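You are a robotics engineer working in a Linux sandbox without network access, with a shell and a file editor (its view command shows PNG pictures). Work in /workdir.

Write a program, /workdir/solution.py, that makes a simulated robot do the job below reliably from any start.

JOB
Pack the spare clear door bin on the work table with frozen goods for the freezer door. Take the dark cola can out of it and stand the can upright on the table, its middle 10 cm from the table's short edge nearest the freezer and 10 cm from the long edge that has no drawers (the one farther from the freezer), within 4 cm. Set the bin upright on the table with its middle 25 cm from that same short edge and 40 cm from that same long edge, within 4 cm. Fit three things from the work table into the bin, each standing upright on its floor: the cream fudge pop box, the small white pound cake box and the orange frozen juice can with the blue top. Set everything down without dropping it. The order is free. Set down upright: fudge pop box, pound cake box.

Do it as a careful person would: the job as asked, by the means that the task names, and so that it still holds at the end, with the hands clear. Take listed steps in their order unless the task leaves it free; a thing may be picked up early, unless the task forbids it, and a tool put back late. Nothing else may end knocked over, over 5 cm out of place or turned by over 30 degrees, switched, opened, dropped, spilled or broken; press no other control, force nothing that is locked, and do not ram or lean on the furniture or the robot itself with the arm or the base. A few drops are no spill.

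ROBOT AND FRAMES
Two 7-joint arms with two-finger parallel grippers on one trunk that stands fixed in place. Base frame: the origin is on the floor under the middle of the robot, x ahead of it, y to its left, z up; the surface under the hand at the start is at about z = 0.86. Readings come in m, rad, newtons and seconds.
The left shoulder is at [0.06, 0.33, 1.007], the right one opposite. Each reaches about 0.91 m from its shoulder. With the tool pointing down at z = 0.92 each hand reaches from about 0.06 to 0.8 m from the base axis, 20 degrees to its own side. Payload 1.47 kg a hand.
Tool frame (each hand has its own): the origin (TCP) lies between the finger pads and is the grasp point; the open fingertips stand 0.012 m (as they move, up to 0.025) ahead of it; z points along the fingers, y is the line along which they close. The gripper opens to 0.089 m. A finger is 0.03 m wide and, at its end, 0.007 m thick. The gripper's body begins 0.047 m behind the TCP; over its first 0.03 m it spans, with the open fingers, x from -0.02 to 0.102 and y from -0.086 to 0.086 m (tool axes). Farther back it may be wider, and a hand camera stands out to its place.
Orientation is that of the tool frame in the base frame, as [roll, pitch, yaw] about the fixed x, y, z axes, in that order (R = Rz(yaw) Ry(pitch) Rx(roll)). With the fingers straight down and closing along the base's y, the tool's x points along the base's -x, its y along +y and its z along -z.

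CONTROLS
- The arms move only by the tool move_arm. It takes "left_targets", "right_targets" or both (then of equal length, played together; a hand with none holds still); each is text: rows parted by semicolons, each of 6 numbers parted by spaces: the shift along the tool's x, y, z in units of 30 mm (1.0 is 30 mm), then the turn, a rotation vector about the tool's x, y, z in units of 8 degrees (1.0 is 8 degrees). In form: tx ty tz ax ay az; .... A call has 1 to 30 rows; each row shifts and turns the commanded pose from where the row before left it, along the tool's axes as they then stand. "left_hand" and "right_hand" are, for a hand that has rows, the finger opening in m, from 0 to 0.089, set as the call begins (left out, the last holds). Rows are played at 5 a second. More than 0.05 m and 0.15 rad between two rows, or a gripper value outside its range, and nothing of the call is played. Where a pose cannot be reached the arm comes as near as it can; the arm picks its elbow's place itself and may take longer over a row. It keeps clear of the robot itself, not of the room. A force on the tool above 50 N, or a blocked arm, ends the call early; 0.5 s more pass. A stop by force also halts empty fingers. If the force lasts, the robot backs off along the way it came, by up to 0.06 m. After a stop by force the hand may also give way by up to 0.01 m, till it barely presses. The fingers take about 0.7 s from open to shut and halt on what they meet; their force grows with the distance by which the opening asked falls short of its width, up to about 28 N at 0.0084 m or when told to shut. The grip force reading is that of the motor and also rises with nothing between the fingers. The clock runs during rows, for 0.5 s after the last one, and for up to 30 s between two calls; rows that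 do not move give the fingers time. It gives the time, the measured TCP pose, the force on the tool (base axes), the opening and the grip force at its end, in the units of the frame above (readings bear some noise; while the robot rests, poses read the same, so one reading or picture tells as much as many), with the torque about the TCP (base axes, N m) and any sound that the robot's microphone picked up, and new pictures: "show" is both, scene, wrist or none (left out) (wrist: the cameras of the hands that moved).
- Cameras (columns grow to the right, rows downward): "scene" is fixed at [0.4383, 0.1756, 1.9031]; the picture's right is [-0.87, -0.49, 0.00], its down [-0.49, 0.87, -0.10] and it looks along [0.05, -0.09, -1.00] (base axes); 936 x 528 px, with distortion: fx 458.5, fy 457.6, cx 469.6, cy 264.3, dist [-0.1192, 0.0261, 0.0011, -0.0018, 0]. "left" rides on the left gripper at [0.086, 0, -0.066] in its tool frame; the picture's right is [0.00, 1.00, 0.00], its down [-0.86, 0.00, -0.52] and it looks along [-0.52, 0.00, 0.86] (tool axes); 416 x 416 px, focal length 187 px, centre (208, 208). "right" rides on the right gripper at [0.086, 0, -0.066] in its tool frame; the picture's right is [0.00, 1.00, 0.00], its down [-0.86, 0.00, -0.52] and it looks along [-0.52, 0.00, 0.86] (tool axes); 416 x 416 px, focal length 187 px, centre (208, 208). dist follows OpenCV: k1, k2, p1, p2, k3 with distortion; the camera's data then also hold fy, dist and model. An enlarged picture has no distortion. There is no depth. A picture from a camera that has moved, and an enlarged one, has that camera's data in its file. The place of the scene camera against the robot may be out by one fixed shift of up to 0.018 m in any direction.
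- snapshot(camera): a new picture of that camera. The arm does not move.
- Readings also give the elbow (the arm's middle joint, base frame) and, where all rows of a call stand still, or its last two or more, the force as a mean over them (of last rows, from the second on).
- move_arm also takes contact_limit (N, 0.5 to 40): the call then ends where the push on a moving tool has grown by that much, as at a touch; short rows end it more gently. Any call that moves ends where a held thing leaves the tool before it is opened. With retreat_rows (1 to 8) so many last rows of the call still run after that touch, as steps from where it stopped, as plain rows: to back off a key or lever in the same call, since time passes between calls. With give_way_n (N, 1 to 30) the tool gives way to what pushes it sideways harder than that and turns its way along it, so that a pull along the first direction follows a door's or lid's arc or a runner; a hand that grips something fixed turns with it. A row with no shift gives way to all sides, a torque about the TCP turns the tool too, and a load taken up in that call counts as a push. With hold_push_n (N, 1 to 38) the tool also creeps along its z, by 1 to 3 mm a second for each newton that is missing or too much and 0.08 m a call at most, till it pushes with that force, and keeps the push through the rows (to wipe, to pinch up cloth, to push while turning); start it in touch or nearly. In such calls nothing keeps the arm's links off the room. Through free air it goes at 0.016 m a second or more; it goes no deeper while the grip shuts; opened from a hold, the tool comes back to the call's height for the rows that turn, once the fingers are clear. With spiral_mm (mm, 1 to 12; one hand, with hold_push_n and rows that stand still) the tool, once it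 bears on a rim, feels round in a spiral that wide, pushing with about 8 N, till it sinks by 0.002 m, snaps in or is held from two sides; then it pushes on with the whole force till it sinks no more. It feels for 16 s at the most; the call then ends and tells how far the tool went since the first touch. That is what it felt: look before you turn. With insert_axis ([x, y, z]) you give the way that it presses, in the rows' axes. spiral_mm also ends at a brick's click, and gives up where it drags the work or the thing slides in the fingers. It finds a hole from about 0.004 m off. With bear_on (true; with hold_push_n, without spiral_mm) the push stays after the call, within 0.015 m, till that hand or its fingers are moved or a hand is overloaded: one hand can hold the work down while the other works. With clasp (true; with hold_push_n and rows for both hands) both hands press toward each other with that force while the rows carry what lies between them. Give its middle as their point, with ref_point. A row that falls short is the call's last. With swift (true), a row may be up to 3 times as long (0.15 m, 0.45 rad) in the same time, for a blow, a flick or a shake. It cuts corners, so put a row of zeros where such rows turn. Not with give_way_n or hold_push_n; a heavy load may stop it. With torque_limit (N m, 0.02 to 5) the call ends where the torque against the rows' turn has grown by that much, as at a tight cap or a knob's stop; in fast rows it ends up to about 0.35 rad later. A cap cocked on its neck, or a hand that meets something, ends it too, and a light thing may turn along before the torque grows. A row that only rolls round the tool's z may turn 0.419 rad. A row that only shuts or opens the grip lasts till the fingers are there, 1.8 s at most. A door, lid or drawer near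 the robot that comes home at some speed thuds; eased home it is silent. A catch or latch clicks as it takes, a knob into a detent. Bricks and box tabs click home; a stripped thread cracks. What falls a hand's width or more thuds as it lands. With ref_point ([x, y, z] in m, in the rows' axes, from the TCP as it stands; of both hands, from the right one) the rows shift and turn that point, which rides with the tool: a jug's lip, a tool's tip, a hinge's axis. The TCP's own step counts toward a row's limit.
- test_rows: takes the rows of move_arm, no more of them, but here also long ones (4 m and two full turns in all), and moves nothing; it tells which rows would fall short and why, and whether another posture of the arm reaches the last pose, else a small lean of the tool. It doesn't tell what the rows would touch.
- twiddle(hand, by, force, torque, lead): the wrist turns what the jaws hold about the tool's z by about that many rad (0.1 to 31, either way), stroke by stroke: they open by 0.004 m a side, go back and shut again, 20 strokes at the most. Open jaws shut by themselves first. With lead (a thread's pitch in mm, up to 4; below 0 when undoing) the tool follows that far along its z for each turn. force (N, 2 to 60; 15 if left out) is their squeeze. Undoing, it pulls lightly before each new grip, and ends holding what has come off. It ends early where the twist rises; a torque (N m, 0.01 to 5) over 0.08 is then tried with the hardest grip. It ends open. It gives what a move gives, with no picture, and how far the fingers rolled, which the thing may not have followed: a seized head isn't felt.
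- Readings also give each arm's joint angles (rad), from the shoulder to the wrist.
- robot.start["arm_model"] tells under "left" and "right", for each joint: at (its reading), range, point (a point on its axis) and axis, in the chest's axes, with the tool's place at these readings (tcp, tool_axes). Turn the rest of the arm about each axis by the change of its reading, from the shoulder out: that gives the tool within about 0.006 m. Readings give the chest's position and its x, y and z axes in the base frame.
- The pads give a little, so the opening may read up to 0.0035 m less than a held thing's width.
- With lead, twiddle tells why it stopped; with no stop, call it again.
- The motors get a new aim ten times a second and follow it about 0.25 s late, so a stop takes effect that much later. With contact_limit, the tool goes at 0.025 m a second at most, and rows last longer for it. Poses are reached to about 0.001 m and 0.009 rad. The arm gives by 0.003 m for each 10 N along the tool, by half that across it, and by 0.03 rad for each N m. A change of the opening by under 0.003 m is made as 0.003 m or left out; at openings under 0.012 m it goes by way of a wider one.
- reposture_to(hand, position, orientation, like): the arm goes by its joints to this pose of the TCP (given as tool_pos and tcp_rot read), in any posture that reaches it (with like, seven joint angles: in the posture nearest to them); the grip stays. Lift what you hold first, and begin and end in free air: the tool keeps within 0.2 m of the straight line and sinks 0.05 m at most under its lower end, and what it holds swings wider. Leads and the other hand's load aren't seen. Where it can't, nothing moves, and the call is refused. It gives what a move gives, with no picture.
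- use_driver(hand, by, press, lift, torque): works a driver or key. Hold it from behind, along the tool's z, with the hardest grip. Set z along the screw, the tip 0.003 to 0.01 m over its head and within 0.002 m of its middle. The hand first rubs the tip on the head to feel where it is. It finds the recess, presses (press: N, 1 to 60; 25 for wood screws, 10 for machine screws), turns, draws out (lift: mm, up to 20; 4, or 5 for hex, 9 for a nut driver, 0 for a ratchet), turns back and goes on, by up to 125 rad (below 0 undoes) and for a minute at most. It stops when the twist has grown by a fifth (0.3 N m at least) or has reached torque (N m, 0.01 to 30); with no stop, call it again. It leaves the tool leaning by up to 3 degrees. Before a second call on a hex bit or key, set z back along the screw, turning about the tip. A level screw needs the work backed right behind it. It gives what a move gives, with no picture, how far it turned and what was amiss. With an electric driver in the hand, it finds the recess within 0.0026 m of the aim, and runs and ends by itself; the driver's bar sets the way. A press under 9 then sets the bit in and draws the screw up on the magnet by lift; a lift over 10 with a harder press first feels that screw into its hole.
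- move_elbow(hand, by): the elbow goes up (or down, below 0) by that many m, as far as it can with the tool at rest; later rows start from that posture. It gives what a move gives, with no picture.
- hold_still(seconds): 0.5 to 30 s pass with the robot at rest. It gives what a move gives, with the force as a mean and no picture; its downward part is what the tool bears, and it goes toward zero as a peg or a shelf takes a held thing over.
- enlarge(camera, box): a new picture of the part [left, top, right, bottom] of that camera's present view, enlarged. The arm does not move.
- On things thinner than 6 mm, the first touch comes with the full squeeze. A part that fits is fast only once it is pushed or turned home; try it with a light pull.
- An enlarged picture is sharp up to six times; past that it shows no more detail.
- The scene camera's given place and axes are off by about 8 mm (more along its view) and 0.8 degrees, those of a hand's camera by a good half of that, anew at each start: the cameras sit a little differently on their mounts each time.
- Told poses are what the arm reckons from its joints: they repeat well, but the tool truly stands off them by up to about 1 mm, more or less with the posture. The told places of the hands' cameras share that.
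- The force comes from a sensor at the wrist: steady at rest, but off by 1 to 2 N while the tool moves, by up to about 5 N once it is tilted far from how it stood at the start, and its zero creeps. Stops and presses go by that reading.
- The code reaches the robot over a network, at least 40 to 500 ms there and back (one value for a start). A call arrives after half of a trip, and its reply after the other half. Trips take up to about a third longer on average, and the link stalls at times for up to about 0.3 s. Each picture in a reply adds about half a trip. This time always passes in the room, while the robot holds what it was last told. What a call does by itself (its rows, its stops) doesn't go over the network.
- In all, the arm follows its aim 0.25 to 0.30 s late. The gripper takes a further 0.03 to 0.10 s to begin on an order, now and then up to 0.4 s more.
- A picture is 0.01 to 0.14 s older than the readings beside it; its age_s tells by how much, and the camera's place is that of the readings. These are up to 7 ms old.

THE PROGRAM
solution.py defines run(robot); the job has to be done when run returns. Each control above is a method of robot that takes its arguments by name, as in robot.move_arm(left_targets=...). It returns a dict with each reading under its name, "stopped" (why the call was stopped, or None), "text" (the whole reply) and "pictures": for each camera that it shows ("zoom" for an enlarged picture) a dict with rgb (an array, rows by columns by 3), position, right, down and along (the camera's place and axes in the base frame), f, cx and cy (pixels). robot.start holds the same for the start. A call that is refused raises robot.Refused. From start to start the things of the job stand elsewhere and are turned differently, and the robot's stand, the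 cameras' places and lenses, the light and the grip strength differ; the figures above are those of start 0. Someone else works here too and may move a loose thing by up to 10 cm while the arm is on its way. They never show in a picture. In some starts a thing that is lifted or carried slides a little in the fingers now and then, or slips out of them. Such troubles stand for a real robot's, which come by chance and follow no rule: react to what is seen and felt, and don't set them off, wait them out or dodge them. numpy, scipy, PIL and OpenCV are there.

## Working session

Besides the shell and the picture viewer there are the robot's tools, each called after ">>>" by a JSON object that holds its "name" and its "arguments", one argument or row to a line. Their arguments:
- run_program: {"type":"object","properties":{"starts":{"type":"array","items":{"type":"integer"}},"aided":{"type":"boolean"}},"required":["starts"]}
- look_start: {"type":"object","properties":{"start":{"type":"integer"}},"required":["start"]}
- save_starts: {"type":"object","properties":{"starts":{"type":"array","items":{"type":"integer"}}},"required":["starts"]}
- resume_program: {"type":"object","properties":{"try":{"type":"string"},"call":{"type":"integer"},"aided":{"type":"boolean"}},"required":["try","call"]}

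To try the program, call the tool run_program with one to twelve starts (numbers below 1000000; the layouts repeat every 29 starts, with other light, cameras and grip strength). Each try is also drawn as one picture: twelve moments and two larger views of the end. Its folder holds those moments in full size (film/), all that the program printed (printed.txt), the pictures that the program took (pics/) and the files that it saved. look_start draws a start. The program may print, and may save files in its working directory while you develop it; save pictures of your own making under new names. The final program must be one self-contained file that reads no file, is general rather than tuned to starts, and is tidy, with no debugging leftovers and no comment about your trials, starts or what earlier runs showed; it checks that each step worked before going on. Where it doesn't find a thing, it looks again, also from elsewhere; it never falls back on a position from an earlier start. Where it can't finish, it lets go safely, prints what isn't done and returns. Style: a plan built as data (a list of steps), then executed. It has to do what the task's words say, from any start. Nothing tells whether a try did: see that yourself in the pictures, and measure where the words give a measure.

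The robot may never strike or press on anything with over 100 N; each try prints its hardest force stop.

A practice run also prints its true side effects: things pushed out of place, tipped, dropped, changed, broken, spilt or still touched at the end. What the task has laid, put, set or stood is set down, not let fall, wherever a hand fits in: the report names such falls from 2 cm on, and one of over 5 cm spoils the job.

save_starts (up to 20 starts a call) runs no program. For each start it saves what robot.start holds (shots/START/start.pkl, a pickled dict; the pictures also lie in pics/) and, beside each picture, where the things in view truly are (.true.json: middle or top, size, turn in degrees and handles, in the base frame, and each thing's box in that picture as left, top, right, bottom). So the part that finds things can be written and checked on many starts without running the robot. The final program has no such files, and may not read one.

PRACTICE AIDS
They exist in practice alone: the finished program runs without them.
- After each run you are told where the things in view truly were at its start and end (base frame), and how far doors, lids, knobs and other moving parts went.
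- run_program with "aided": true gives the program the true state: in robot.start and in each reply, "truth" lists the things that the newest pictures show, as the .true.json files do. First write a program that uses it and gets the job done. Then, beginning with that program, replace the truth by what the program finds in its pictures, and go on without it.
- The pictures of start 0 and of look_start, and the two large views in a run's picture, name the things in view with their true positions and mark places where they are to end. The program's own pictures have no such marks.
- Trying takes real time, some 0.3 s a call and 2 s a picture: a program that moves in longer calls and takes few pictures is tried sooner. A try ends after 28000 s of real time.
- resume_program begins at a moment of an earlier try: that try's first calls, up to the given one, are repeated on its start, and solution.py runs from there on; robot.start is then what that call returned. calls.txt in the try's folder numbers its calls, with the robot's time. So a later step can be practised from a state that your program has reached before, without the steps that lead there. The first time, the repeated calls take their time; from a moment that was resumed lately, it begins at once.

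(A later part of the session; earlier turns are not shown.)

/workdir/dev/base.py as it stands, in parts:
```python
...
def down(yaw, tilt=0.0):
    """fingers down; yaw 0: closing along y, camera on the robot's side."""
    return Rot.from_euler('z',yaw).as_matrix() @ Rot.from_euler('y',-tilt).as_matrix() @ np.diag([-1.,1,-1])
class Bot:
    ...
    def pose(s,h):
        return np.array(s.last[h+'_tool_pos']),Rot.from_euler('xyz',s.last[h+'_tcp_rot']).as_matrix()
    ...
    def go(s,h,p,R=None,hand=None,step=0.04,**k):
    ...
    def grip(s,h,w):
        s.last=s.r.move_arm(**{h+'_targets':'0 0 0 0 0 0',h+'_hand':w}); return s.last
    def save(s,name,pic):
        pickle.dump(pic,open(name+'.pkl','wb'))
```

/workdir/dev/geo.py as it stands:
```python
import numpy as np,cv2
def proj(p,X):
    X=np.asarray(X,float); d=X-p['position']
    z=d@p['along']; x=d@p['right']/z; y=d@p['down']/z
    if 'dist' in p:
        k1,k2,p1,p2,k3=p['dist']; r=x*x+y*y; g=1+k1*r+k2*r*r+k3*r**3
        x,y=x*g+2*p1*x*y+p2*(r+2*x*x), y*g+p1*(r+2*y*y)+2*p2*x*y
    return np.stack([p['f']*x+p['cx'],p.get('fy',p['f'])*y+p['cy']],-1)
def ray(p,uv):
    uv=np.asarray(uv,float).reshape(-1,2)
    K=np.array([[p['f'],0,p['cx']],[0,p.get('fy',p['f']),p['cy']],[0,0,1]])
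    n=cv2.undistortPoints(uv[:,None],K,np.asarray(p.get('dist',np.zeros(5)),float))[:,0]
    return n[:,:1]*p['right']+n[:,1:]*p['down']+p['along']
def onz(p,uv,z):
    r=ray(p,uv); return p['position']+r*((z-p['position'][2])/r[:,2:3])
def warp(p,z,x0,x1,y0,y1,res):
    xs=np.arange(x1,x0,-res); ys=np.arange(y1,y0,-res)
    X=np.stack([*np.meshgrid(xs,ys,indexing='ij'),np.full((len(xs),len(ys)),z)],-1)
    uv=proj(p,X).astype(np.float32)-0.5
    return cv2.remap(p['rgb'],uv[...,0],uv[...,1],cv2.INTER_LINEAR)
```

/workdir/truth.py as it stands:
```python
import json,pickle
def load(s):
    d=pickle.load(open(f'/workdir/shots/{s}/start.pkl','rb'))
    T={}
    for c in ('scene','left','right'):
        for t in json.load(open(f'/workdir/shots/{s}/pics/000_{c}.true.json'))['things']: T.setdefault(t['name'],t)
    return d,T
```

View /tmp/a.png

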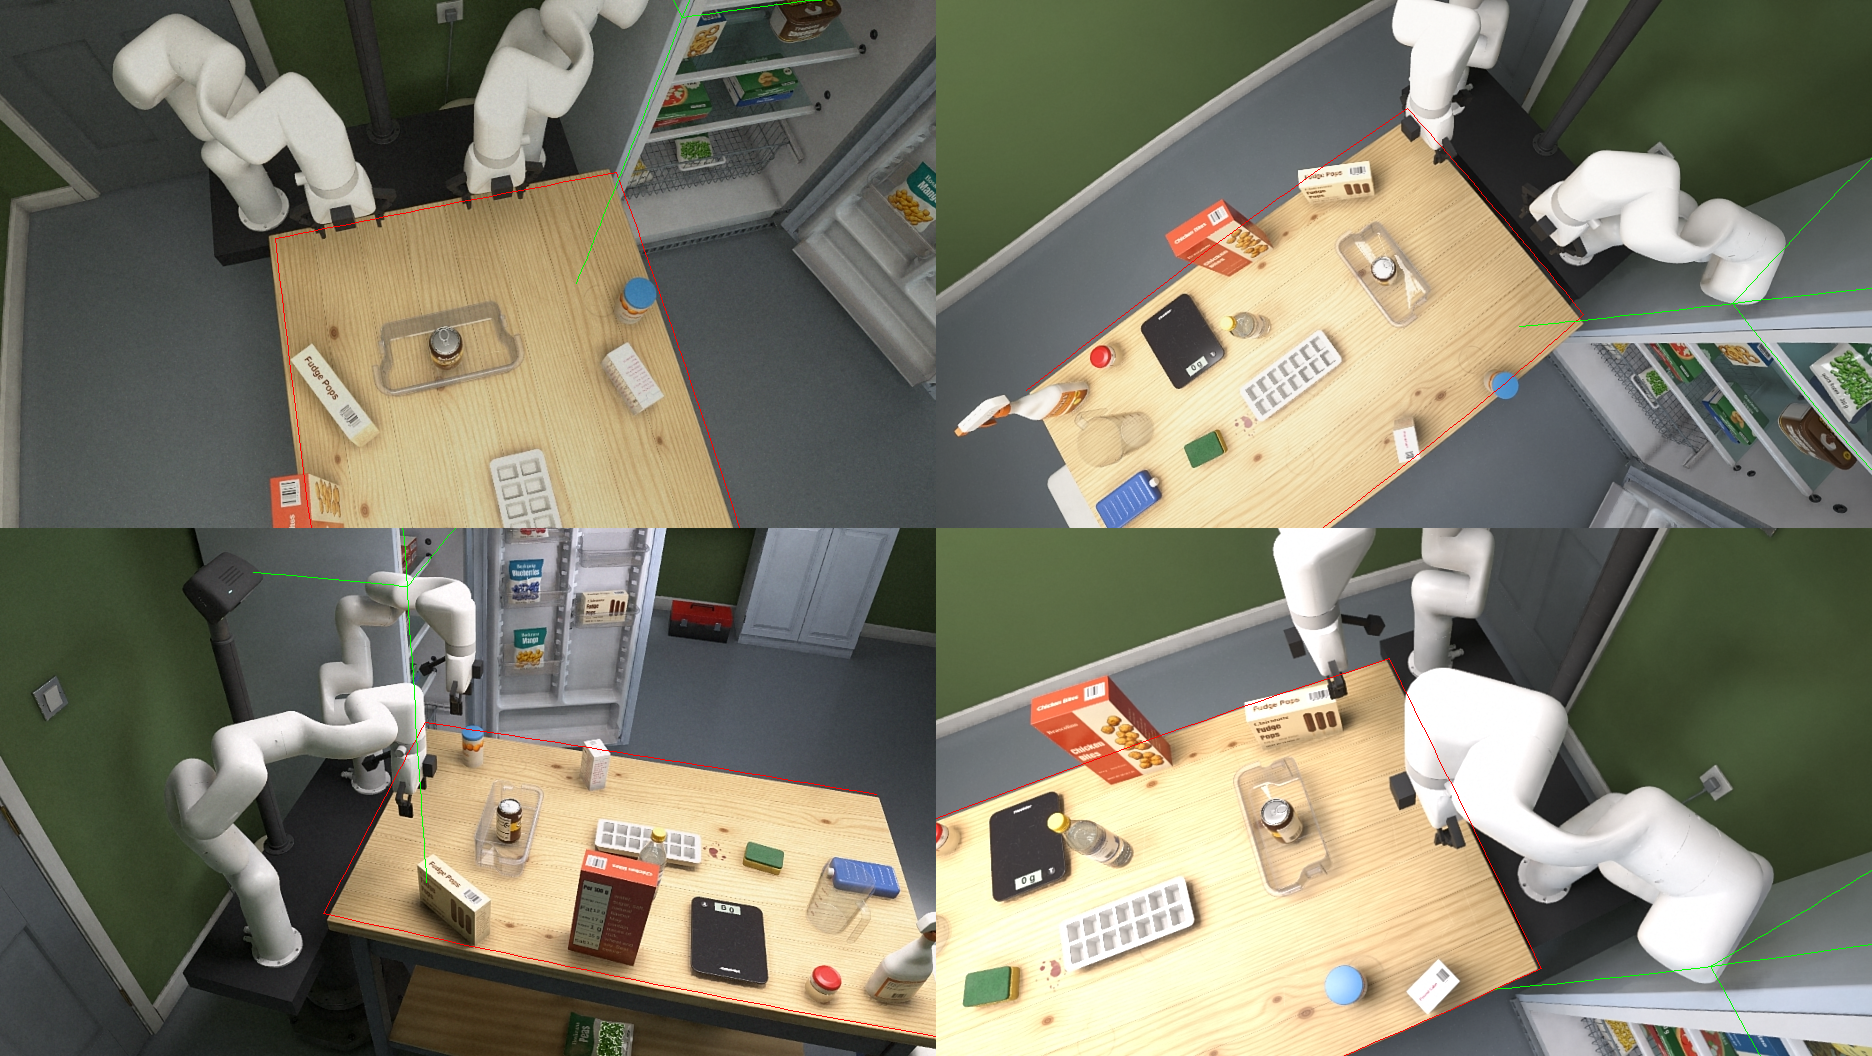

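```bash
cd /workdir; cat > dev/kin.py <<'E'
import numpy as np
from scipy.spatial.transform import Rotation as Rot
class Kin:
    def __init__(s,start,h):
        m=start['arm_model'][h]; o=np.array(start['chest position'])
        s.at=np.array(m['at']); s.rng=np.array(m['range']); s.pt=np.array(m['point'])+o
        s.ax=np.array(m['axis']); s.ax/=np.linalg.norm(s.ax,axis=1)[:,None]
        s.tcp=np.array(m['tcp'])+o; s.R=np.array(m['tool_axes']).T
    def fk(s,q):
        R=np.eye(3);t=np.zeros(3);P=[];A=[]
        Rs=Rot.from_rotvec(s.ax*(q-s.at)[:,None]).as_matrix()
        for i in range(7):
            P.append(R@s.pt[i]+t);A.append(R@s.ax[i])
            t=t+R@(s.pt[i]-Rs[i]@s.pt[i]);R=R@Rs[i]
        return R@s.tcp+t,R@s.R,np.array(P),np.array(A)
    def ik(s,p,R,q,it=60):
        q=np.array(q,float)
        for _ in range(it):
            p0,R0,P,A=s.fk(q)
            e=np.r_[p-p0,0.3*Rot.from_matrix(R@R0.T).as_rotvec()]
            if np.linalg.norm(e)<1e-4:break
            J=np.vstack([np.cross(A,p0-P).T,0.3*A.T])
            dq=J.T@np.linalg.solve(J@J.T+1e-4*np.eye(6),e)
            q=np.clip(q+dq/max(1,np.abs(dq).max()/0.3),s.rng[:,0],s.rng[:,1])
        return q,np.linalg.norm(e)
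E
cat > /tmp/t.py <<'E'
import sys; sys.path[:0]=['/workdir','/workdir/dev']
from truth import *; from kin import *; from base import down
np.set_printoptions(precision=3,suppress=True,linewidth=150)
d,T=load(0)
for h in ('left','right'):
    k=Kin(d,h); print(h); print(*k.fk(np.zeros(7)),sep='\n')
k=Kin(d,'left')
print(k.fk(np.array([-0.492, 1.431, 2.082, 2.463, -1.656, 2.004, -1.272]))[0])
q0=np.array([0,0.3,0,1.6,0,1.3,0.])
print(k.fk(q0)[:2])
for z in (0.92,0.96,1.0,1.1,1.2):
  for tilt in (0,0.2,0.4,0.6,0.8,1.0):
    q=q0
    for x in np.arange(.5,1.2,.005):
        q,e=k.ik(np.array([x,.33,z]),down(0,tilt),q)
        if e>1e-3:break
    print(z,tilt,round(x-.06,3),end=' | ')
  print()
for s in range(40):
    d,T=load(s); print(s,d['left_joint angles'],d['left_elbow'],T['work table']['top'][:2])
E
python3 /tmp/t.py
```

```text
left
[-0.041  0.33   1.889]
[[-1.  0.  0.]
 [-0. -1. -0.]
 [-0. -0.  1.]]
[[ 0.06   0.33   1.007]
 [ 0.06   0.33   1.007]
 [ 0.06   0.33   1.3  ]
 [ 0.112  0.33   1.3  ]
 [ 0.035  0.33   1.642]
 [ 0.035  0.33   1.642]
 [-0.041  0.33   1.739]]
[[ 0.  0. -1.]
 [ 0.  1.  0.]
 [ 0.  0. -1.]
 [-0.  1.  0.]
 [-0.  0. -1.]
 [-0.  1.  0.]
 [-0.  0. -1.]]
right
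[-0.041 -0.33   1.889]
[[-1.  0.  0.]
 [-0. -1. -0.]
 [ 0. -0.  1.]]
[[ 0.06  -0.33   1.007]
 [ 0.06  -0.33   1.007]
 [ 0.06  -0.33   1.3  ]
 [ 0.112 -0.33   1.3  ]
 [ 0.035 -0.33   1.642]
 [ 0.035 -0.33   1.642]
 [-0.041 -0.33   1.739]]
[[ 0.  0.  1.]
 [ 0.  1.  0.]
 [ 0. -0.  1.]
 [ 0.  1.  0.]
 [ 0.  0.  1.]
 [-0.  1.  0.]
 [ 0. -0.  1.]]
[0.361 0.03  0.959]
(array([0.607, 0.33 , 0.983]), array([[ 0.998, -0.   , -0.058],
       [-0.   , -1.   ,  0.   ],
       [-0.058, -0.   , -0.998]]))
0.92 0 0.44 | 0.92 0.2 0.44 | 0.92 0.4 0.485 | 0.92 0.6 0.525 | 0.92 0.8 0.495 | 0.92 1.0 0.485 | 
0.96 0 0.44 | 0.96 0.2 0.44 | 0.96 0.4 0.505 | 0.96 0.6 0.545 | 0.96 0.8 0.555 | 0.96 1.0 0.53 | 
1.0 0 0.44 | 1.0 0.2 0.44 | 1.0 0.4 0.515 | 1.0 0.6 0.56 | 1.0 0.8 0.58 | 1.0 1.0 0.895 | 
1.1 0 0.44 | 1.1 0.2 0.44 | 1.1 0.4 0.525 | 1.1 0.6 0.57 | 1.1 0.8 0.615 | 1.1 1.0 0.63 | 
1.2 0 0.44 | 1.2 0.2 0.44 | 1.2 0.4 0.505 | 1.2 0.6 0.555 | 1.2 0.8 0.615 | 1.2 1.0 0.65 | 
0 [1.487, -0.586, -0.78, 1.826, -0.405, 1.74, -2.421] [0.086, 0.4641, 1.2721] [0.9, 0.1]
1 [-1.349, -0.485, 0.951, 1.831, 0.391, 1.607, 2.702] [0.0771, 0.213, 1.2799] [0.9, 0.1]
2 [0.593, -0.489, -0.265, 2.032, -0.124, 1.585, -2.786] [-0.009, 0.3931, 1.2901] [0.95, 0.1]
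3 [1.306, -0.634, -0.712, 2.033, -0.398, 1.613, -2.457] [0.056, 0.4759, 1.2669] [0.9, 0.1]
4 [1.122, -0.543, -0.436, 2.035, -0.22, 1.602, -2.407] [0.032, 0.439, 1.2819] [0.9, 0.1]
5 [1.389, -0.731, -0.52, 1.88, -0.358, 1.902, -2.276] [0.056, 0.4939, 1.2559] [0.95, 0.15]
6 [1.25, -0.632, -0.504, 2.018, -0.288, 1.686, -2.344] [0.041, 0.4669, 1.2709] [0.9, 0.1]
7 [1.525, -0.738, -0.735, 1.829, -0.492, 1.869, -2.36] [0.088, 0.5, 1.2499] [0.9, 0.1]
8 [1.566, -0.696, -0.766, 1.785, -0.48, 1.861, -2.36] [0.0961, 0.489, 1.256] [0.95, 0.1]
9 [1.386, -0.733, -0.524, 1.904, -0.358, 1.881, -2.274] [0.0561, 0.4938, 1.2552] [0.95, 0.1]
10 [0.813, -0.674, -0.255, 1.923, -0.169, 1.871, -2.58] [-0.0288, 0.4432, 1.2679] [0.9, 0.1]
11 [1.148, -0.789, -0.428, 2.068, -0.307, 1.805, -2.377] [0.008, 0.4981, 1.2471] [0.9, 0.15]
12 [1.176, -0.731, -0.424, 1.927, -0.291, 1.887, -2.381] [0.018, 0.4859, 1.257] [0.9, 0.15]
13 [1.381, -0.74, -0.525, 1.927, -0.361, 1.864, -2.274] [0.055, 0.4959, 1.254] [0.9, 0.1]
14 [1.194, -0.606, -0.623, 1.92, -0.342, 1.724, -2.536] [0.0401, 0.464, 1.2719] [0.9, 0.1]
15 [0.876, -0.504, -0.271, 1.925, -0.131, 1.703, -2.522] [0.0079, 0.414, 1.2881] [0.95, 0.15]
16 [2.073, -1.021, -1.086, 1.644, -0.941, 1.936, -2.304] [0.215, 0.515, 1.1811] [0.9, 0.1]
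17 [-1.101, -0.593, 0.78, 2.004, 0.405, 1.581, 2.733] [0.033, 0.1951, 1.271] [0.9, 0.1]
18 [0.986, -0.618, -0.545, 2.147, -0.305, 1.543, -2.604] [0.0089, 0.456, 1.2719] [0.9, 0.1]
19 [-1.459, -0.391, 1.0, 1.78, 0.328, 1.578, 2.648] [0.094, 0.24, 1.2891] [0.9, 0.1]
20 [-1.777, -0.288, 0.534, 1.815, 0.145, 1.576, 1.883] [0.0938, 0.297, 1.3013] [0.9, 0.15]
21 [1.436, -0.93, -0.644, 1.97, -0.543, 1.937, -2.339] [0.0629, 0.5421, 1.216] [0.9, 0.2]
22 [0.963, -0.773, -0.333, 2.039, -0.239, 1.841, -2.485] [-0.0221, 0.4789, 1.2511] [0.9, 0.1]
23 [0.942, -0.632, -0.517, 2.149, -0.297, 1.562, -2.627] [0.0011, 0.456, 1.27] [0.9, 0.1]
24 [1.178, -0.576, -0.463, 1.993, -0.246, 1.672, -2.384] [0.036, 0.4499, 1.2779] [0.95, 0.1]
25 [1.316, -0.623, -0.724, 2.053, -0.398, 1.583, -2.454] [0.0581, 0.4731, 1.2679] [0.95, 0.1]
26 [0.883, -0.59, -0.476, 2.135, -0.258, 1.545, -2.658] [-0.0, 0.441, 1.2759] [0.95, 0.1]
27 [0.911, -0.593, -0.686, 2.084, -0.361, 1.541, -2.815] [0.0059, 0.4532, 1.2729] [0.9, 0.1]
28 [-1.166, -0.766, 0.719, 2.012, 0.483, 1.735, 2.621] [0.0229, 0.1559, 1.245] [0.95, 0.1]
29 [1.049, -0.599, -0.389, 2.035, -0.216, 1.667, -2.44] [0.0149, 0.4481, 1.2761] [0.9, 0.1]
30 [1.196, -0.579, -0.457, 1.883, -0.25, 1.782, -2.393] [0.0371, 0.4509, 1.2779] [0.9, 0.1]
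31 [0.644, -0.489, -0.3, 2.1, -0.14, 1.511, -2.756] [-0.0049, 0.398, 1.289] [0.95, 0.1]
32 [1.162, -0.693, -0.447, 2.051, -0.284, 1.726, -2.379] [0.021, 0.4769, 1.263] [0.9, 0.1]
33 [0.976, -0.515, -0.342, 2.103, -0.168, 1.529, -2.461] [0.0178, 0.424, 1.2859] [0.9, 0.1]
34 [1.166, -0.611, -0.442, 1.92, -0.251, 1.778, -2.4] [0.0299, 0.4571, 1.2739] [0.95, 0.15]
35 [0.892, -0.581, -0.293, 2.04, -0.161, 1.66, -2.512] [-0.0031, 0.432, 1.2799] [0.9, 0.1]
36 [1.159, -0.675, -0.567, 1.833, -0.361, 1.885, -2.56] [0.0259, 0.478, 1.2629] [0.9, 0.1]
37 [0.895, -0.504, -0.283, 1.97, -0.136, 1.658, -2.508] [0.0101, 0.4151, 1.2881] [0.95, 0.1]
38 [0.941, -0.489, -0.497, 2.089, -0.227, 1.491, -2.628] [0.023, 0.4229, 1.2869] [0.95, 0.1]
39 [1.173, -0.684, -0.445, 1.997, -0.281, 1.772, -2.379] [0.0231, 0.4758, 1.264] [0.9, 0.1]
```

```bash
cd /workdir; cat > dev/e2.py <<'E'
def truth(r,n):
    return [t for t in r['truth'] if t['name']==n][0]
def canon(k,h,p,R):
    sh=k.pt[0]; a=np.arctan2(p[1]-sh[1],p[0]-sh[0]); sg=-1 if h=='left' else 1
    best=None
    q=np.array([sg*a,0,0,1.8,0,1.3,0.])
    yaw=np.arctan2(R[1,0],R[0,0])
    q[6]=(yaw-a+np.pi)%(2*np.pi)-np.pi
    q[6]*=-sg
    return k.ik(np.array(p,float),R,q)
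def box_for(b,h,pic_like,X,half):
    p,R=b.pose(h)
    c=p+R@np.array([0.086,0,-0.066]); d=R.T@(np.array(X)-c)
    z=d@np.array([-0.517,0,0.856]); u=208+187.3*d[1]/z; v=208+187.3*(d@np.array([-0.856,0,-0.517]))/z
    w=187.3*half/z
    u=np.clip(u,w,416-w);v=np.clip(v,w,416-w)
    return [int(u-w),int(v-w),int(u-w)+int(2*w),int(v-w)+int(2*w)]
def run(robot):
    np.set_printoptions(precision=3,suppress=True,linewidth=150)
    b=Bot(robot); K={h:Kin(robot.start,h) for h in ('left','right')}
    def rep(h,p,R):
        q,e=canon(K[h],h,p,R); t=b.last['t']
        b.last=robot.reposture_to(hand=h,position=list(p),orientation=list(Rot.from_matrix(R).as_euler('xyz')),like=list(q))
        print('rep',h,q,e,'->',b.last[h+'_joint angles'],b.last[h+'_elbow'],b.last['t']-t)
    def st(h): print(h,b.last['t'],b.last[h+'_tool_pos'],b.last[h+'_joint angles'],b.last[h+'_elbow'],b.last[h+'_ft_force'],b.last[h+'_gripper_width'],b.last[h+'_grip_force'])
    can=np.array(truth(robot.start,'drink can')['centre']); tb=truth(robot.start,'work table')['top']
    rep('left',[0.40,0.36,1.2],down(np.pi))
    rep('right',[0.40,-0.2,1.2],down(np.pi))
    b.go('right',[can[0],can[1],1.05],down(np.pi),show='wrist');st('right')
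    b.go('right',[can[0],can[1],0.958],show='wrist');st('right')
    b.grip('right',0.0);st('right')
    b.go('right',[can[0],can[1],1.10],show='wrist');st('right')
    g=[tb[0]-0.6,tb[1]-0.3]
    b.go('right',[*g,1.10]);st('right')
    b.go('right',[*g,0.965]);st('right')
    b.go('right',[*g,0.945],contact_limit=4);st('right');print(b.last['text'])
    b.grip('right',0.089);st('right')
    b.go('right',[*g,1.1]);st('right')
    b.go('right',[0.3,-0.33,1.2]);st('right')
    c=np.array([can[0],can[1],0.91]);n=0
    for yaw,off,z in [(np.pi,-0.086,1.2),(np.pi,0.02,1.15),(np.pi,-0.14,1.15),(np.pi/2,0.02,1.15),(np.pi/2,-0.086,1.2),(np.pi*1.5,0.02,1.15),(np.pi*1.25,0.0,1.15)]:
        R=down(yaw); p=c+R[:,0]*off; p[2]=z
        if yaw>4: b.go('left',p,down(np.pi))
        b.go('left',p,R,show='wrist');st('left')
        b.save('w%d'%n,b.last['pictures']['left'])
        for j,dy in enumerate((-0.075,0.075)):
            z=robot.enlarge(camera='left',box=box_for(b,'left',None,c+[0,dy,0],0.105)); b.save('z%d_%d'%(n,j),z['pictures']['zoom'])
        n+=1
E
cat dev/base.py dev/kin.py dev/e2.py > solution.py
```

```text
(no output)
```

>>> {"name": "run_program", "arguments": {
  "starts": [0],
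  "aided": true
}}

```text
start 0: the program ran to its end; ended at 53 s after 34 calls; force stops 0; side effects: none; picture: runs/005_start0/film.png
truly, at the start (base frame, m): drink can middle [0.56, 0.031, 0.921], turned 90.0 degrees; work table top [0.9, 0.1, 0.86], turned 90.0 degrees; door bin middle [0.562, 0.031, 0.908], turned 90.0 degrees; fudge pop box middle [0.531, -0.24, 0.922], turned -170.0 degrees; spare door bin top [0.56, 0.031, 0.863], turned 90.0 degrees; pound cake box middle [0.614, 0.316, 0.922], turned 134.0 degrees; frozen juice can middle [0.42, 0.473, 0.915], turned -178.0 degrees
truly, at the end (base frame, m): drink can middle [0.3, -0.2, 0.917], turned 90.0 degrees; work table top [0.9, 0.1, 0.86], turned 90.0 degrees; door bin middle [0.562, 0.031, 0.908], turned 90.0 degrees; fudge pop box middle [0.531, -0.24, 0.922], turned -170.0 degrees; spare door bin top [0.56, 0.031, 0.863], turned 90.0 degrees; pound cake box middle [0.614, 0.316, 0.922], turned 134.0 degrees; frozen juice can middle [0.42, 0.473, 0.915], turned -178.0 degrees; lid middle [0.92, -0.04, 1.07], turned 90.0 degrees; water bottle middle [0.92, -0.04, 0.966], turned 90.0 degrees; chicken bite box middle [0.84, -0.259, 0.995], turned 176.0 degrees
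 line, as far along as the tool got
right 20.6 [0.3006, -0.1998, 0.9558] [0.44, -0.702, 0.045, 2.674, 0.037, 1.166, 0.461] [-0.0759, -0.3908, 1.2649] [0.0, -0.4, -2.6] 0.066 27.6
t: 20.6
left_tool_pos: [0.3999, 0.3599, 1.1998]
left_tcp_rot: [-3.141, 0.0, 0.0]
left_ft_force: [0.0, 0.1, 0.1]
left_torque: [0.0, 0.01, 0.0]
left_gripper_width: 0.0887
left_grip_force: 0.0
left_joint angles: [-0.079, -0.358, -0.007, 1.719, -0.002, 1.78, -0.086]
left_elbow: [0.0073, 0.3262, 1.2999]
right_tool_pos: [0.3006, -0.1998, 0.9558]
right_tcp_rot: [-3.136, 0.0, 0.0]
right_ft_force: [0.0, -0.4, -2.6]
right_torque: [0.01, 0.05, 0.0]
right_gripper_width: 0.066
right_grip_force: 27.6
right_joint angles: [0.44, -0.702, 0.045, 2.674, 0.037, 1.166, 0.461]
right_elbow: [-0.0759, -0.3908, 1.2649]
right joints allow a turn about the tool's z of: [3.316, -4.887]
chest position: [-0.0001, 0.0001, 1.007]
chest axes: [[1.0, 0.0, 0.0], [0.0, 1.0, 0.0], [0.0, 0.0, 1.0]]
stopped in row 1 (right hand): the force on the tool changed by as much as was asked; the commanded pose now lies on the row's line, as far along as the tool got
right 21.9 [0.3006, -0.1998, 0.9559] [0.44, -0.702, 0.045, 2.672, 0.037, 1.168, 0.461] [-0.0759, -0.3908, 1.2649] [0.3, -0.3, -0.4] 0.0887 0.0
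right 23.3 [0.2992, -0.2002, 1.1001] [0.424, -0.695, 0.044, 2.255, 0.033, 1.576, 0.457] [-0.075, -0.3881, 1.266] [0.5, -0.1, 0.4] 0.0887 0.0
right 25.0 [0.3004, -0.329, 1.2005] [0.382, -0.688, -0.192, 1.927, -0.12, 1.888, 0.195] [-0.072, -0.394, 1.2659] [0.4, 0.2, -0.2] 0.0887 0.0
left 28.3 [0.4737, 0.0318, 1.2009] [0.295, 0.288, 0.461, 1.012, -0.131, 1.868, 0.702] [0.176, 0.2698, 1.2739] [0.0, 0.1, 0.0] 0.0887 0.0
left 32.2 [0.5779, 0.032, 1.1508] [0.298, 0.906, 1.489, 0.358, -1.236, 2.142, 0.728] [0.2671, 0.2113, 1.1848] [-0.1, -0.1, -0.3] 0.0887 0.0
left 35.2 [0.4198, 0.0303, 1.1488] [-0.438, 0.864, 1.995, 1.442, -0.853, 1.972, 1.311] [0.2691, 0.3749, 1.2139] [0.0, 0.0, 0.0] 0.0887 0.0
left 39.1 [0.5597, 0.012, 1.1504] [0.298, 0.918, 1.602, 0.415, -1.3, 2.171, -0.763] [0.2661, 0.2117, 1.1861] [0.1, -0.1, 0.1] 0.0887 0.1
left 41.6 [0.5595, 0.1151, 1.1988] [-0.045, 0.841, 1.766, 0.614, -1.225, 2.25, -0.806] [0.2739, 0.288, 1.2101] [-0.1, 0.1, 0.0] 0.0887 0.0
left 48.8 [0.5604, 0.0512, 1.1499] [-0.056, 0.857, 1.6, 0.801, -1.031, 2.059, 2.466] [0.283, 0.2902, 1.1998] [0.1, 0.2, 0.0] 0.0887 0.1
left 52.1 [0.5599, 0.0314, 1.1506] [0.077, 0.869, 1.548, 0.668, -1.068, 2.087, 1.66] [0.28, 0.2609, 1.195] [0.0, 0.2, 0.1] 0.0887 0.0
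```

```bash
cd /workdir; cat $(ls -d runs/*|tail -1)/printed.txt | cut -c1-250
```

```text
rep left [-0.088 -0.358 -0.     1.72  -0.     1.78  -0.088] 6.771387545096812e-07 -> [-0.08, -0.358, -0.005, 1.719, -0.002, 1.782, -0.084] [0.0073, 0.3262, 1.2999] 3.4
rep right [ 0.365 -0.286  0.     1.658 -0.     1.77   0.365] 4.912512758284698e-05 -> [0.387, -0.283, -0.016, 1.655, -0.007, 1.773, 0.372] [0.0309, -0.3431, 1.3029] 4.0
right 9.9 [0.5601, 0.0315, 1.0504] [0.548, 0.545, 0.127, 1.061, -0.068, 1.541, 0.66] [0.224, -0.222, 1.2311] [0.2, 0.0, -0.3] 0.0887 0.0
right 11.4 [0.5599, 0.0321, 0.959] [0.536, 0.524, 0.127, 1.356, -0.068, 1.265, 0.667] [0.2209, -0.2269, 1.2349] [0.4, -0.2, 0.0] 0.0887 0.2
right 13.3 [0.5606, 0.0313, 0.9592] [0.529, 0.522, 0.129, 1.36, -0.059, 1.262, 0.66] [0.222, -0.2281, 1.235] [0.4, 0.1, -0.2] 0.066 27.6
right 15.0 [0.5586, 0.0323, 1.1006] [0.565, 0.637, 0.127, 0.764, -0.07, 1.742, 0.656] [0.239, -0.2089, 1.2118] [0.2, -0.2, -3.0] 0.066 28.4
right 17.7 [0.3012, -0.2013, 1.0981] [0.426, -0.689, 0.038, 2.258, 0.03, 1.571, 0.457] [-0.0742, -0.3889, 1.266] [0.5, 0.1, -3.4] 0.066 28.0
right 19.1 [0.2998, -0.2001, 0.9659] [0.442, -0.712, 0.044, 2.649, 0.037, 1.201, 0.461] [-0.0779, -0.3928, 1.263] [0.4, -0.2, -3.4] 0.066 27.8
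STOP stopped in row 1 (right hand): the force on the tool changed by as much as was asked; the commanded pose now lies on the row's line, as far along as the tool got
right 20.6 [0.3006, -0.1998, 0.9558] [0.44, -0.702, 0.045, 2.674, 0.037, 1.166, 0.461] [-0.0759, -0.3908, 1.2649] [0.0, -0.4, -2.6] 0.066 27.6
t: 20.6
left_tool_pos: [0.3999, 0.3599, 1.1998]
left_tcp_rot: [-3.141, 0.0, 0.0]
left_ft_force: [0.0, 0.1, 0.1]
left_torque: [0.0, 0.01, 0.0]
left_gripper_width: 0.0887
left_grip_force: 0.0
left_joint angles: [-0.079, -0.358, -0.007, 1.719, -0.002, 1.78, -0.086]
left_elbow: [0.0073, 0.3262, 1.2999]
right_tool_pos: [0.3006, -0.1998, 0.9558]
right_tcp_rot: [-3.136, 0.0, 0.0]
right_ft_force: [0.0, -0.4, -2.6]
right_torque: [0.01, 0.05, 0.0]
right_gripper_width: 0.066
right_grip_force: 27.6
right_joint angles: [0.44, -0.702, 0.045, 2.674, 0.037, 1.166, 0.461]
right_elbow: [-0.0759, -0.3908, 1.2649]
right joints allow a turn about the tool's z of: [3.316, -4.887]
chest position: [-0.0001, 0.0001, 1.007]
chest axes: [[1.0, 0.0, 0.0], [0.0, 1.0, 0.0], [0.0, 0.0, 1.0]]
stopped in row 1 (right hand): the force on the tool changed by as much as was asked; the commanded pose now lies on the row's line, as far along as the tool got
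right 21.9 [0.3006, -0.1998, 0.9559] [0.44, -0.702, 0.045, 2.672, 0.037, 1.168, 0.461] [-0.0759, -0.3908, 1.2649] [0.3, -0.3, -0.4] 0.0887 0.0
right 23.3 [0.2992, -0.2002, 1.1001] [0.424, -0.695, 0.044, 2.255, 0.033, 1.576, 0.457] [-0.075, -0.3881, 1.266] [0.5, -0.1, 0.4] 0.0887 0.0
right 25.0 [0.3004, -0.329, 1.2005] [0.382, -0.688, -0.192, 1.927, -0.12, 1.888, 0.195] [-0.072, -0.394, 1.2659] [0.4, 0.2, -0.2] 0.0887 0.0
left 28.3 [0.4737, 0.0318, 1.2009] [0.295, 0.288, 0.461, 1.012, -0.131, 1.868, 0.702] [0.176, 0.2698, 1.2739] [0.0, 0.1, 0.0] 0.0887 0.0
left 32.2 [0.5779, 0.032, 1.1508] [0.298, 0.906, 1.489, 0.358, -1.236, 2.142, 0.728] [0.2671, 0.2113, 1.1848] [-0.1, -0.1, -0.3] 0.0887 0.0
left 35.2 [0.4198, 0.0303, 1.1488] [-0.438, 0.864, 1.995, 1.442, -0.853, 1.972, 1.311] [0.2691, 0.3749, 1.2139] [0.0, 0.0, 0.0] 0.0887 0.0
left 39.1 [0.5597, 0.012, 1.1504] [0.298, 0.918, 1.602, 0.415, -1.3, 2.171, -0.763] [0.2661, 0.2117, 1.1861] [0.1, -0.1, 0.1] 0.0887 0.1
left 41.6 [0.5595, 0.1151, 1.1988] [-0.045, 0.841, 1.766, 0.614, -1.225, 2.25, -0.806] [0.2739, 0.288, 1.2101] [-0.1, 0.1, 0.0] 0.0887 0.0
left 48.8 [0.5604, 0.0512, 1.1499] [-0.056, 0.857, 1.6, 0.801, -1.031, 2.059, 2.466] [0.283, 0.2902, 1.1998] [0.1, 0.2, 0.0] 0.0887 0.1
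left 52.1 [0.5599, 0.0314, 1.1506] [0.077, 0.869, 1.548, 0.668, -1.068, 2.087, 1.66] [0.28, 0.2609, 1.195] [0.0, 0.2, 0.1] 0.0887 0.0
```

```bash
cd /workdir; cat > /tmp/t.py <<'E'
import sys,pickle; sys.path[:0]=['/workdir','/workdir/dev']
from geo import *
L=lambda n:pickle.load(open(f'runs/005_start0/{n}.pkl','rb'))
ims=[L(n)['rgb'][...,::-1] for n in ['w0','z0_0','z0_1','w1','w2','z2_0','z2_1','z1_1','w3','z3_1','z4_1','z5_0']]
cv2.imwrite('/tmp/a.png',np.vstack([np.hstack(ims[i:i+4]) for i in (0,4,8)]))
E
python3 /tmp/t.py
```

```text
(no output)
```

View /tmp/a.png

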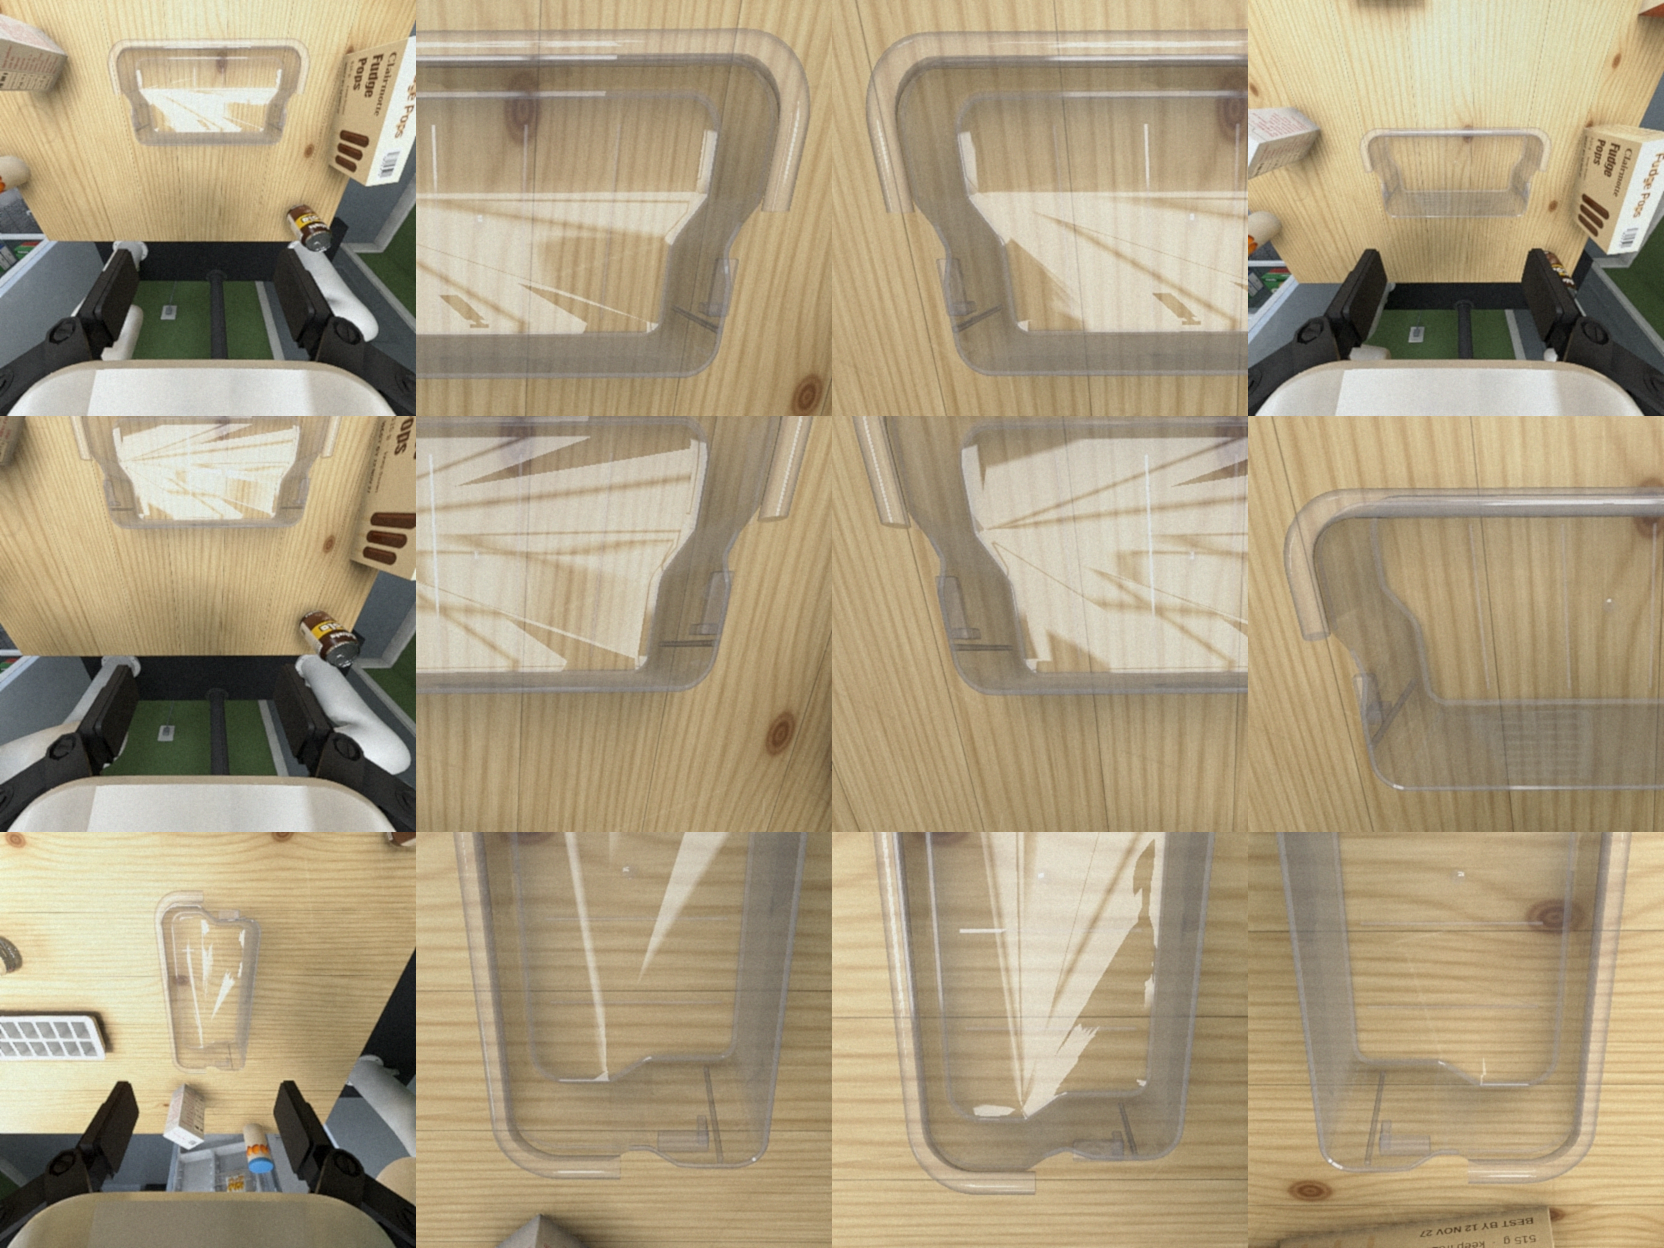

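```bash
cd /workdir; cat > dev/view.py <<'E'
import numpy as np, cv2
from scipy.spatial.transform import Rotation as Rot
from scipy.optimize import least_squares

def turn(v):
    return cv2.Rodrigues(np.asarray(v, float))[0]

class View:
    def __init__(self, pic, mount=None):
        self.rgb = pic['rgb']
        self.f, self.c = pic['f'], np.array([pic['cx'], pic['cy']]) - 0.5
        self.told_pos = np.array(pic['position'], float)
        self.told_axes = Rot.from_matrix(np.array([pic['right'], pic['down'], pic['along']]).T).as_matrix()
        self.set_mount(np.zeros(6) if mount is None else mount)

    def set_mount(self, mount):
        self.pos = self.told_pos + self.told_axes @ mount[:3]
        self.axes = self.told_axes @ turn(mount[3:])

    def project(self, points):
        d = (points - self.pos) @ self.axes
        return d[..., :2] / np.maximum(d[..., 2:], 1e-3) * self.f + self.c

    def on_level(self, pixels, z):
        n = (pixels - self.c) / self.f
        ray = n @ self.axes[:, :2].T + self.axes[:, 2]
        return self.pos + ray * ((z - self.pos[2]) / np.minimum(ray[..., 2:], -1e-3))

    def sample(self, image, points):
        uv = self.project(points).astype(np.float32)
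        return cv2.remap(image, uv[..., 0], uv[..., 1], cv2.INTER_LINEAR)

def grid(x0,x1,y0,y1,z,res):
    xs,ys=np.arange(x0,x1,res),np.arange(y0,y1,res)
    return np.stack([*np.meshgrid(xs,ys,indexing='ij'),np.full((len(xs),len(ys)),z)],-1)

def wood_mask(rgb):
    f=cv2.GaussianBlur(rgb.astype(np.float32),(0,0),1.5)+1
    s=np.log(f[...,0]/f[...,2]); h=(f[...,1]-f[...,2])/np.maximum(f[...,0]-f[...,2],1)
    return (s>0.2)&(s<0.9)&(h>0.5)&(h<1.0)&(f[...,1]>60)

def calibrate(views, owners, z, prior_z=0.001, verbose=False):
    res,half=0.0015,18
    names=sorted(set(owners)); idx=[names.index(o) for o in owners]
    x=np.zeros(6*len(names)+1)
    scale=np.r_[np.tile([0.004]*3+[0.007]*3,len(names)),prior_z]
    grain=[]
    for v in views:
        g=np.log(v.rgb.astype(np.float32).sum(2)+30)
        grain.append((g,wood_mask(v.rgb).astype(np.float32)))
    def apply(x):
        for v,i in zip(views,idx): v.set_mount(x[6*i:6*i+6])
    for reach in (14,5,3):
        apply(x); G=grid(0.15,1.0,-0.4,0.7,z+x[-1],res)
        maps=[]
        for v,(g,m) in zip(views,grain):
            o=v.sample(g,G); o=cv2.GaussianBlur(o,(0,0),0.8)-cv2.GaussianBlur(o,(0,0),4)
            dist=np.linalg.norm(G-v.pos,axis=2)
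            ok=(v.sample(m,G)>0.9)&(dist<1.6*(v.pos[2]-z))
            maps.append((np.clip(o,-0.05,0.05)*ok,cv2.blur(ok.astype(np.float32),(2*half+1,)*2)>0.97))
        M=[]
        for a in range(len(views)):
            for b in range(a):
                both=maps[a][1]&maps[b][1]; A,B,W=[],[],[]
                e=half+reach
                for i in range(e,G.shape[0]-e,24):
                    for j in range(e,G.shape[1]-e,24):
                        if not both[i,j]: continue
                        s=cv2.matchTemplate(maps[b][0][i-e:i+e+1,j-e:j+e+1],maps[a][0][i-half:i+half+1,j-half:j+half+1],cv2.TM_CCOEFF_NORMED)
                        k,l=np.unravel_index(s[1:-1,1:-1].argmax(),(2*reach-1,)*2)
                        n=s[k:k+3,l:l+3].astype(float)
                        if n[1,1]<0.6 or n[1,1]<n.max(): continue
                        g=np.array([n[2,1]-n[0,1],n[1,2]-n[1,0]])/2
                        c=(n[2,2]+n[0,0]-n[0,2]-n[2,0])/4
                        H=-np.array([[n[2,1]+n[0,1]-2*n[1,1],c],[c,n[1,2]+n[1,0]-2*n[1,1]]])
                        w,U=np.linalg.eigh(H)
                        if w[0]<=0: continue
                        d=np.array([k,l])+1-reach+np.clip(np.linalg.solve(H,g),-1,1)
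                        A.append(G[i,j]);B.append(G[i,j]+np.r_[d*res,0]);W.append((U*np.sqrt(w/(1.02-n[1,1]))).T)
                if A: M.append((a,b,views[a].project(np.array(A)),views[b].project(np.array(B)),np.array(W)))
        def resid(y):
            apply(y*scale); zz=z+y[-1]*scale[-1]
            r=np.concatenate([np.einsum('nij,nj->ni',W,(views[a].on_level(A,zz)-views[b].on_level(B,zz))[:,:2]) for a,b,A,B,W in M]).ravel()/res/0.25
            return r
        y=x/scale
        for c in ((8,3,1) if reach>10 else (1,)):
            sol=least_squares(lambda y:np.r_[resid(y),y*0.5],y,loss='cauchy',f_scale=c); y=sol.x
        x=y*scale
        if verbose:
            r=resid(y);print(len(r)//2,'med',np.median(np.abs(r)).round(2),(x*1000).round(1)); sd=np.sqrt(np.diag(np.linalg.inv(sol.jac.T@sol.jac)))*scale*1000
    if verbose: print('sd',sd.round(2))
    apply(x)
    return {n:x[6*i:6*i+6] for i,n in enumerate(names)},z+x[-1]
E
cat > /tmp/t.py <<'E'
import sys,pickle,time; sys.path[:0]=['/workdir','/workdir/dev']
from view import *
np.set_printoptions(suppress=True,linewidth=150)
L=lambda n:pickle.load(open(f'runs/005_start0/{n}.pkl','rb'))
V=[View(L(f'w{i}')) for i in range(7)]
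t=time.time()
for sub in ([0,3,5],[1,4,6],[2,3,4,5]):
    calibrate([V[i] for i in sub],['l']*len(sub),0.86,verbose=True)
print(time.time()-t)
calibrate(V,['l']*7,0.86,prior_z=0.01,verbose=True)
m,z=calibrate(V,['l']*7,0.86,prior_z=0.0001,verbose=True)
pickle.dump(m['l'],open('/tmp/m0.pkl','wb'))
E
python3 /tmp/t.py
```

```text
175 med 0.67 [  1.6  -1.7 -10.   -3.8  -6.3   3.2  -0.1]
180 med 0.59 [ 1.7 -2.4 -8.3 -4.6 -5.5  1.7 -0.2]
156 med 0.48 [ 1.7 -2.5 -8.4 -4.8 -5.9  2.4 -0.2]
sd [0.2  1.07 1.81 0.52 0.8  1.25 2.01]
214 med 0.69 [ 2.6 -1.9 -9.7 -4.7 -7.8  2.8 -0.1]
201 med 0.48 [ 2.5 -2.2 -9.  -4.9 -7.2  1.  -0.2]
170 med 0.44 [ 2.6 -2.2 -9.2 -5.  -7.4  1.2 -0.2]
sd [0.32 1.05 1.75 0.51 1.41 1.9  2.  ]
348 med 0.71 [ 2.1 -2.5 -8.5 -4.6 -6.4  1.3 -0.5]
345 med 0.57 [ 2.1 -2.5 -8.7 -4.9 -6.8  1.6 -0.3]
300 med 0.52 [ 2.2 -2.6 -8.7 -5.1 -6.6  1.2 -0.3]
sd [0.11 1.08 1.76 0.43 0.51 0.81 2.07]
1.995607852935791
1470 med 0.7 [  2.2   6.  -22.7  -5.   -6.2   0.8  16.2]
1502 med 0.59 [  2.3   6.3 -23.3  -5.1  -6.3   0.8  16.8]
1261 med 0.53 [  2.3   6.6 -23.8  -5.2  -6.4   0.8  17.4]
sd [0.06 1.96 3.22 0.18 0.13 0.17 3.81]
1470 med 0.7 [ 2.1 -2.3 -9.  -4.9 -6.3  1.3  0. ]
1452 med 0.61 [ 2.2 -2.3 -9.1 -5.  -6.4  1.2  0. ]
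1230 med 0.54 [ 2.2 -2.3 -9.1 -5.  -6.5  1.3  0. ]
sd [0.06 0.13 0.2  0.19 0.13 0.13 0.21]
```

```bash
cd /workdir; cat > /tmp/t.py <<'E'
import sys,pickle,time; sys.path[:0]=['/workdir','/workdir/dev']
from view import *
L=lambda n:pickle.load(open(f'runs/005_start0/{n}.pkl','rb'))
m=pickle.load(open('/tmp/m0.pkl','rb'))
def ortho(n,z,sg):
    v=View(L(n),m); res=0.0003
    G=grid(0.56-0.08,0.56+0.09,0.031-0.0 if sg>0 else 0.031-0.16,0.031+0.16 if sg>0 else 0.031,z,res)
    im=v.sample(v.rgb,G)[...,::-1].astype(np.float32)
    im=np.clip((im-np.array([90,120,130]))*2.0+110,0,255).astype(np.uint8).copy()
    for k in range(-80,91,10):
        r=int(round((k/1000+0.08)/res)); cv2.line(im,(0,r),(8,r),(0,0,255)); 
        if k%20==0: cv2.putText(im,str(k),(10,r+4),0,0.4,(0,0,255))
        for j in range(0,161,10):
            c=int(round(j/1000/res)) if sg>0 else int(round((0.16-j/1000)/res))
            im[max(r-1,0):r+1,max(c-1,0):c+1]=(255,0,0)
            if k==-70 and j%20==0: cv2.putText(im,str(j),(c-10,12),0,0.4,(0,0,255))
    cv2.putText(im,f'{n} z{z}',(150,im.shape[0]-8),0,0.5,(0,0,0))
    return im[:560,:533]
A=[ortho('z0_1',0.863,1),ortho('z4_1',0.863,1),ortho('z1_1',0.863,1),ortho('z0_1',0.956,1),ortho('z4_1',0.956,1),ortho('z1_1',0.956,1),ortho('z0_1',0.936,1),ortho('z4_1',0.936,1),ortho('z1_1',0.936,1)]
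cv2.imwrite('/tmp/a.png',np.vstack([np.hstack(A[i:i+3]) for i in (0,3,6)]))
E
python3 /tmp/t.py
```

```text
(no output)
```

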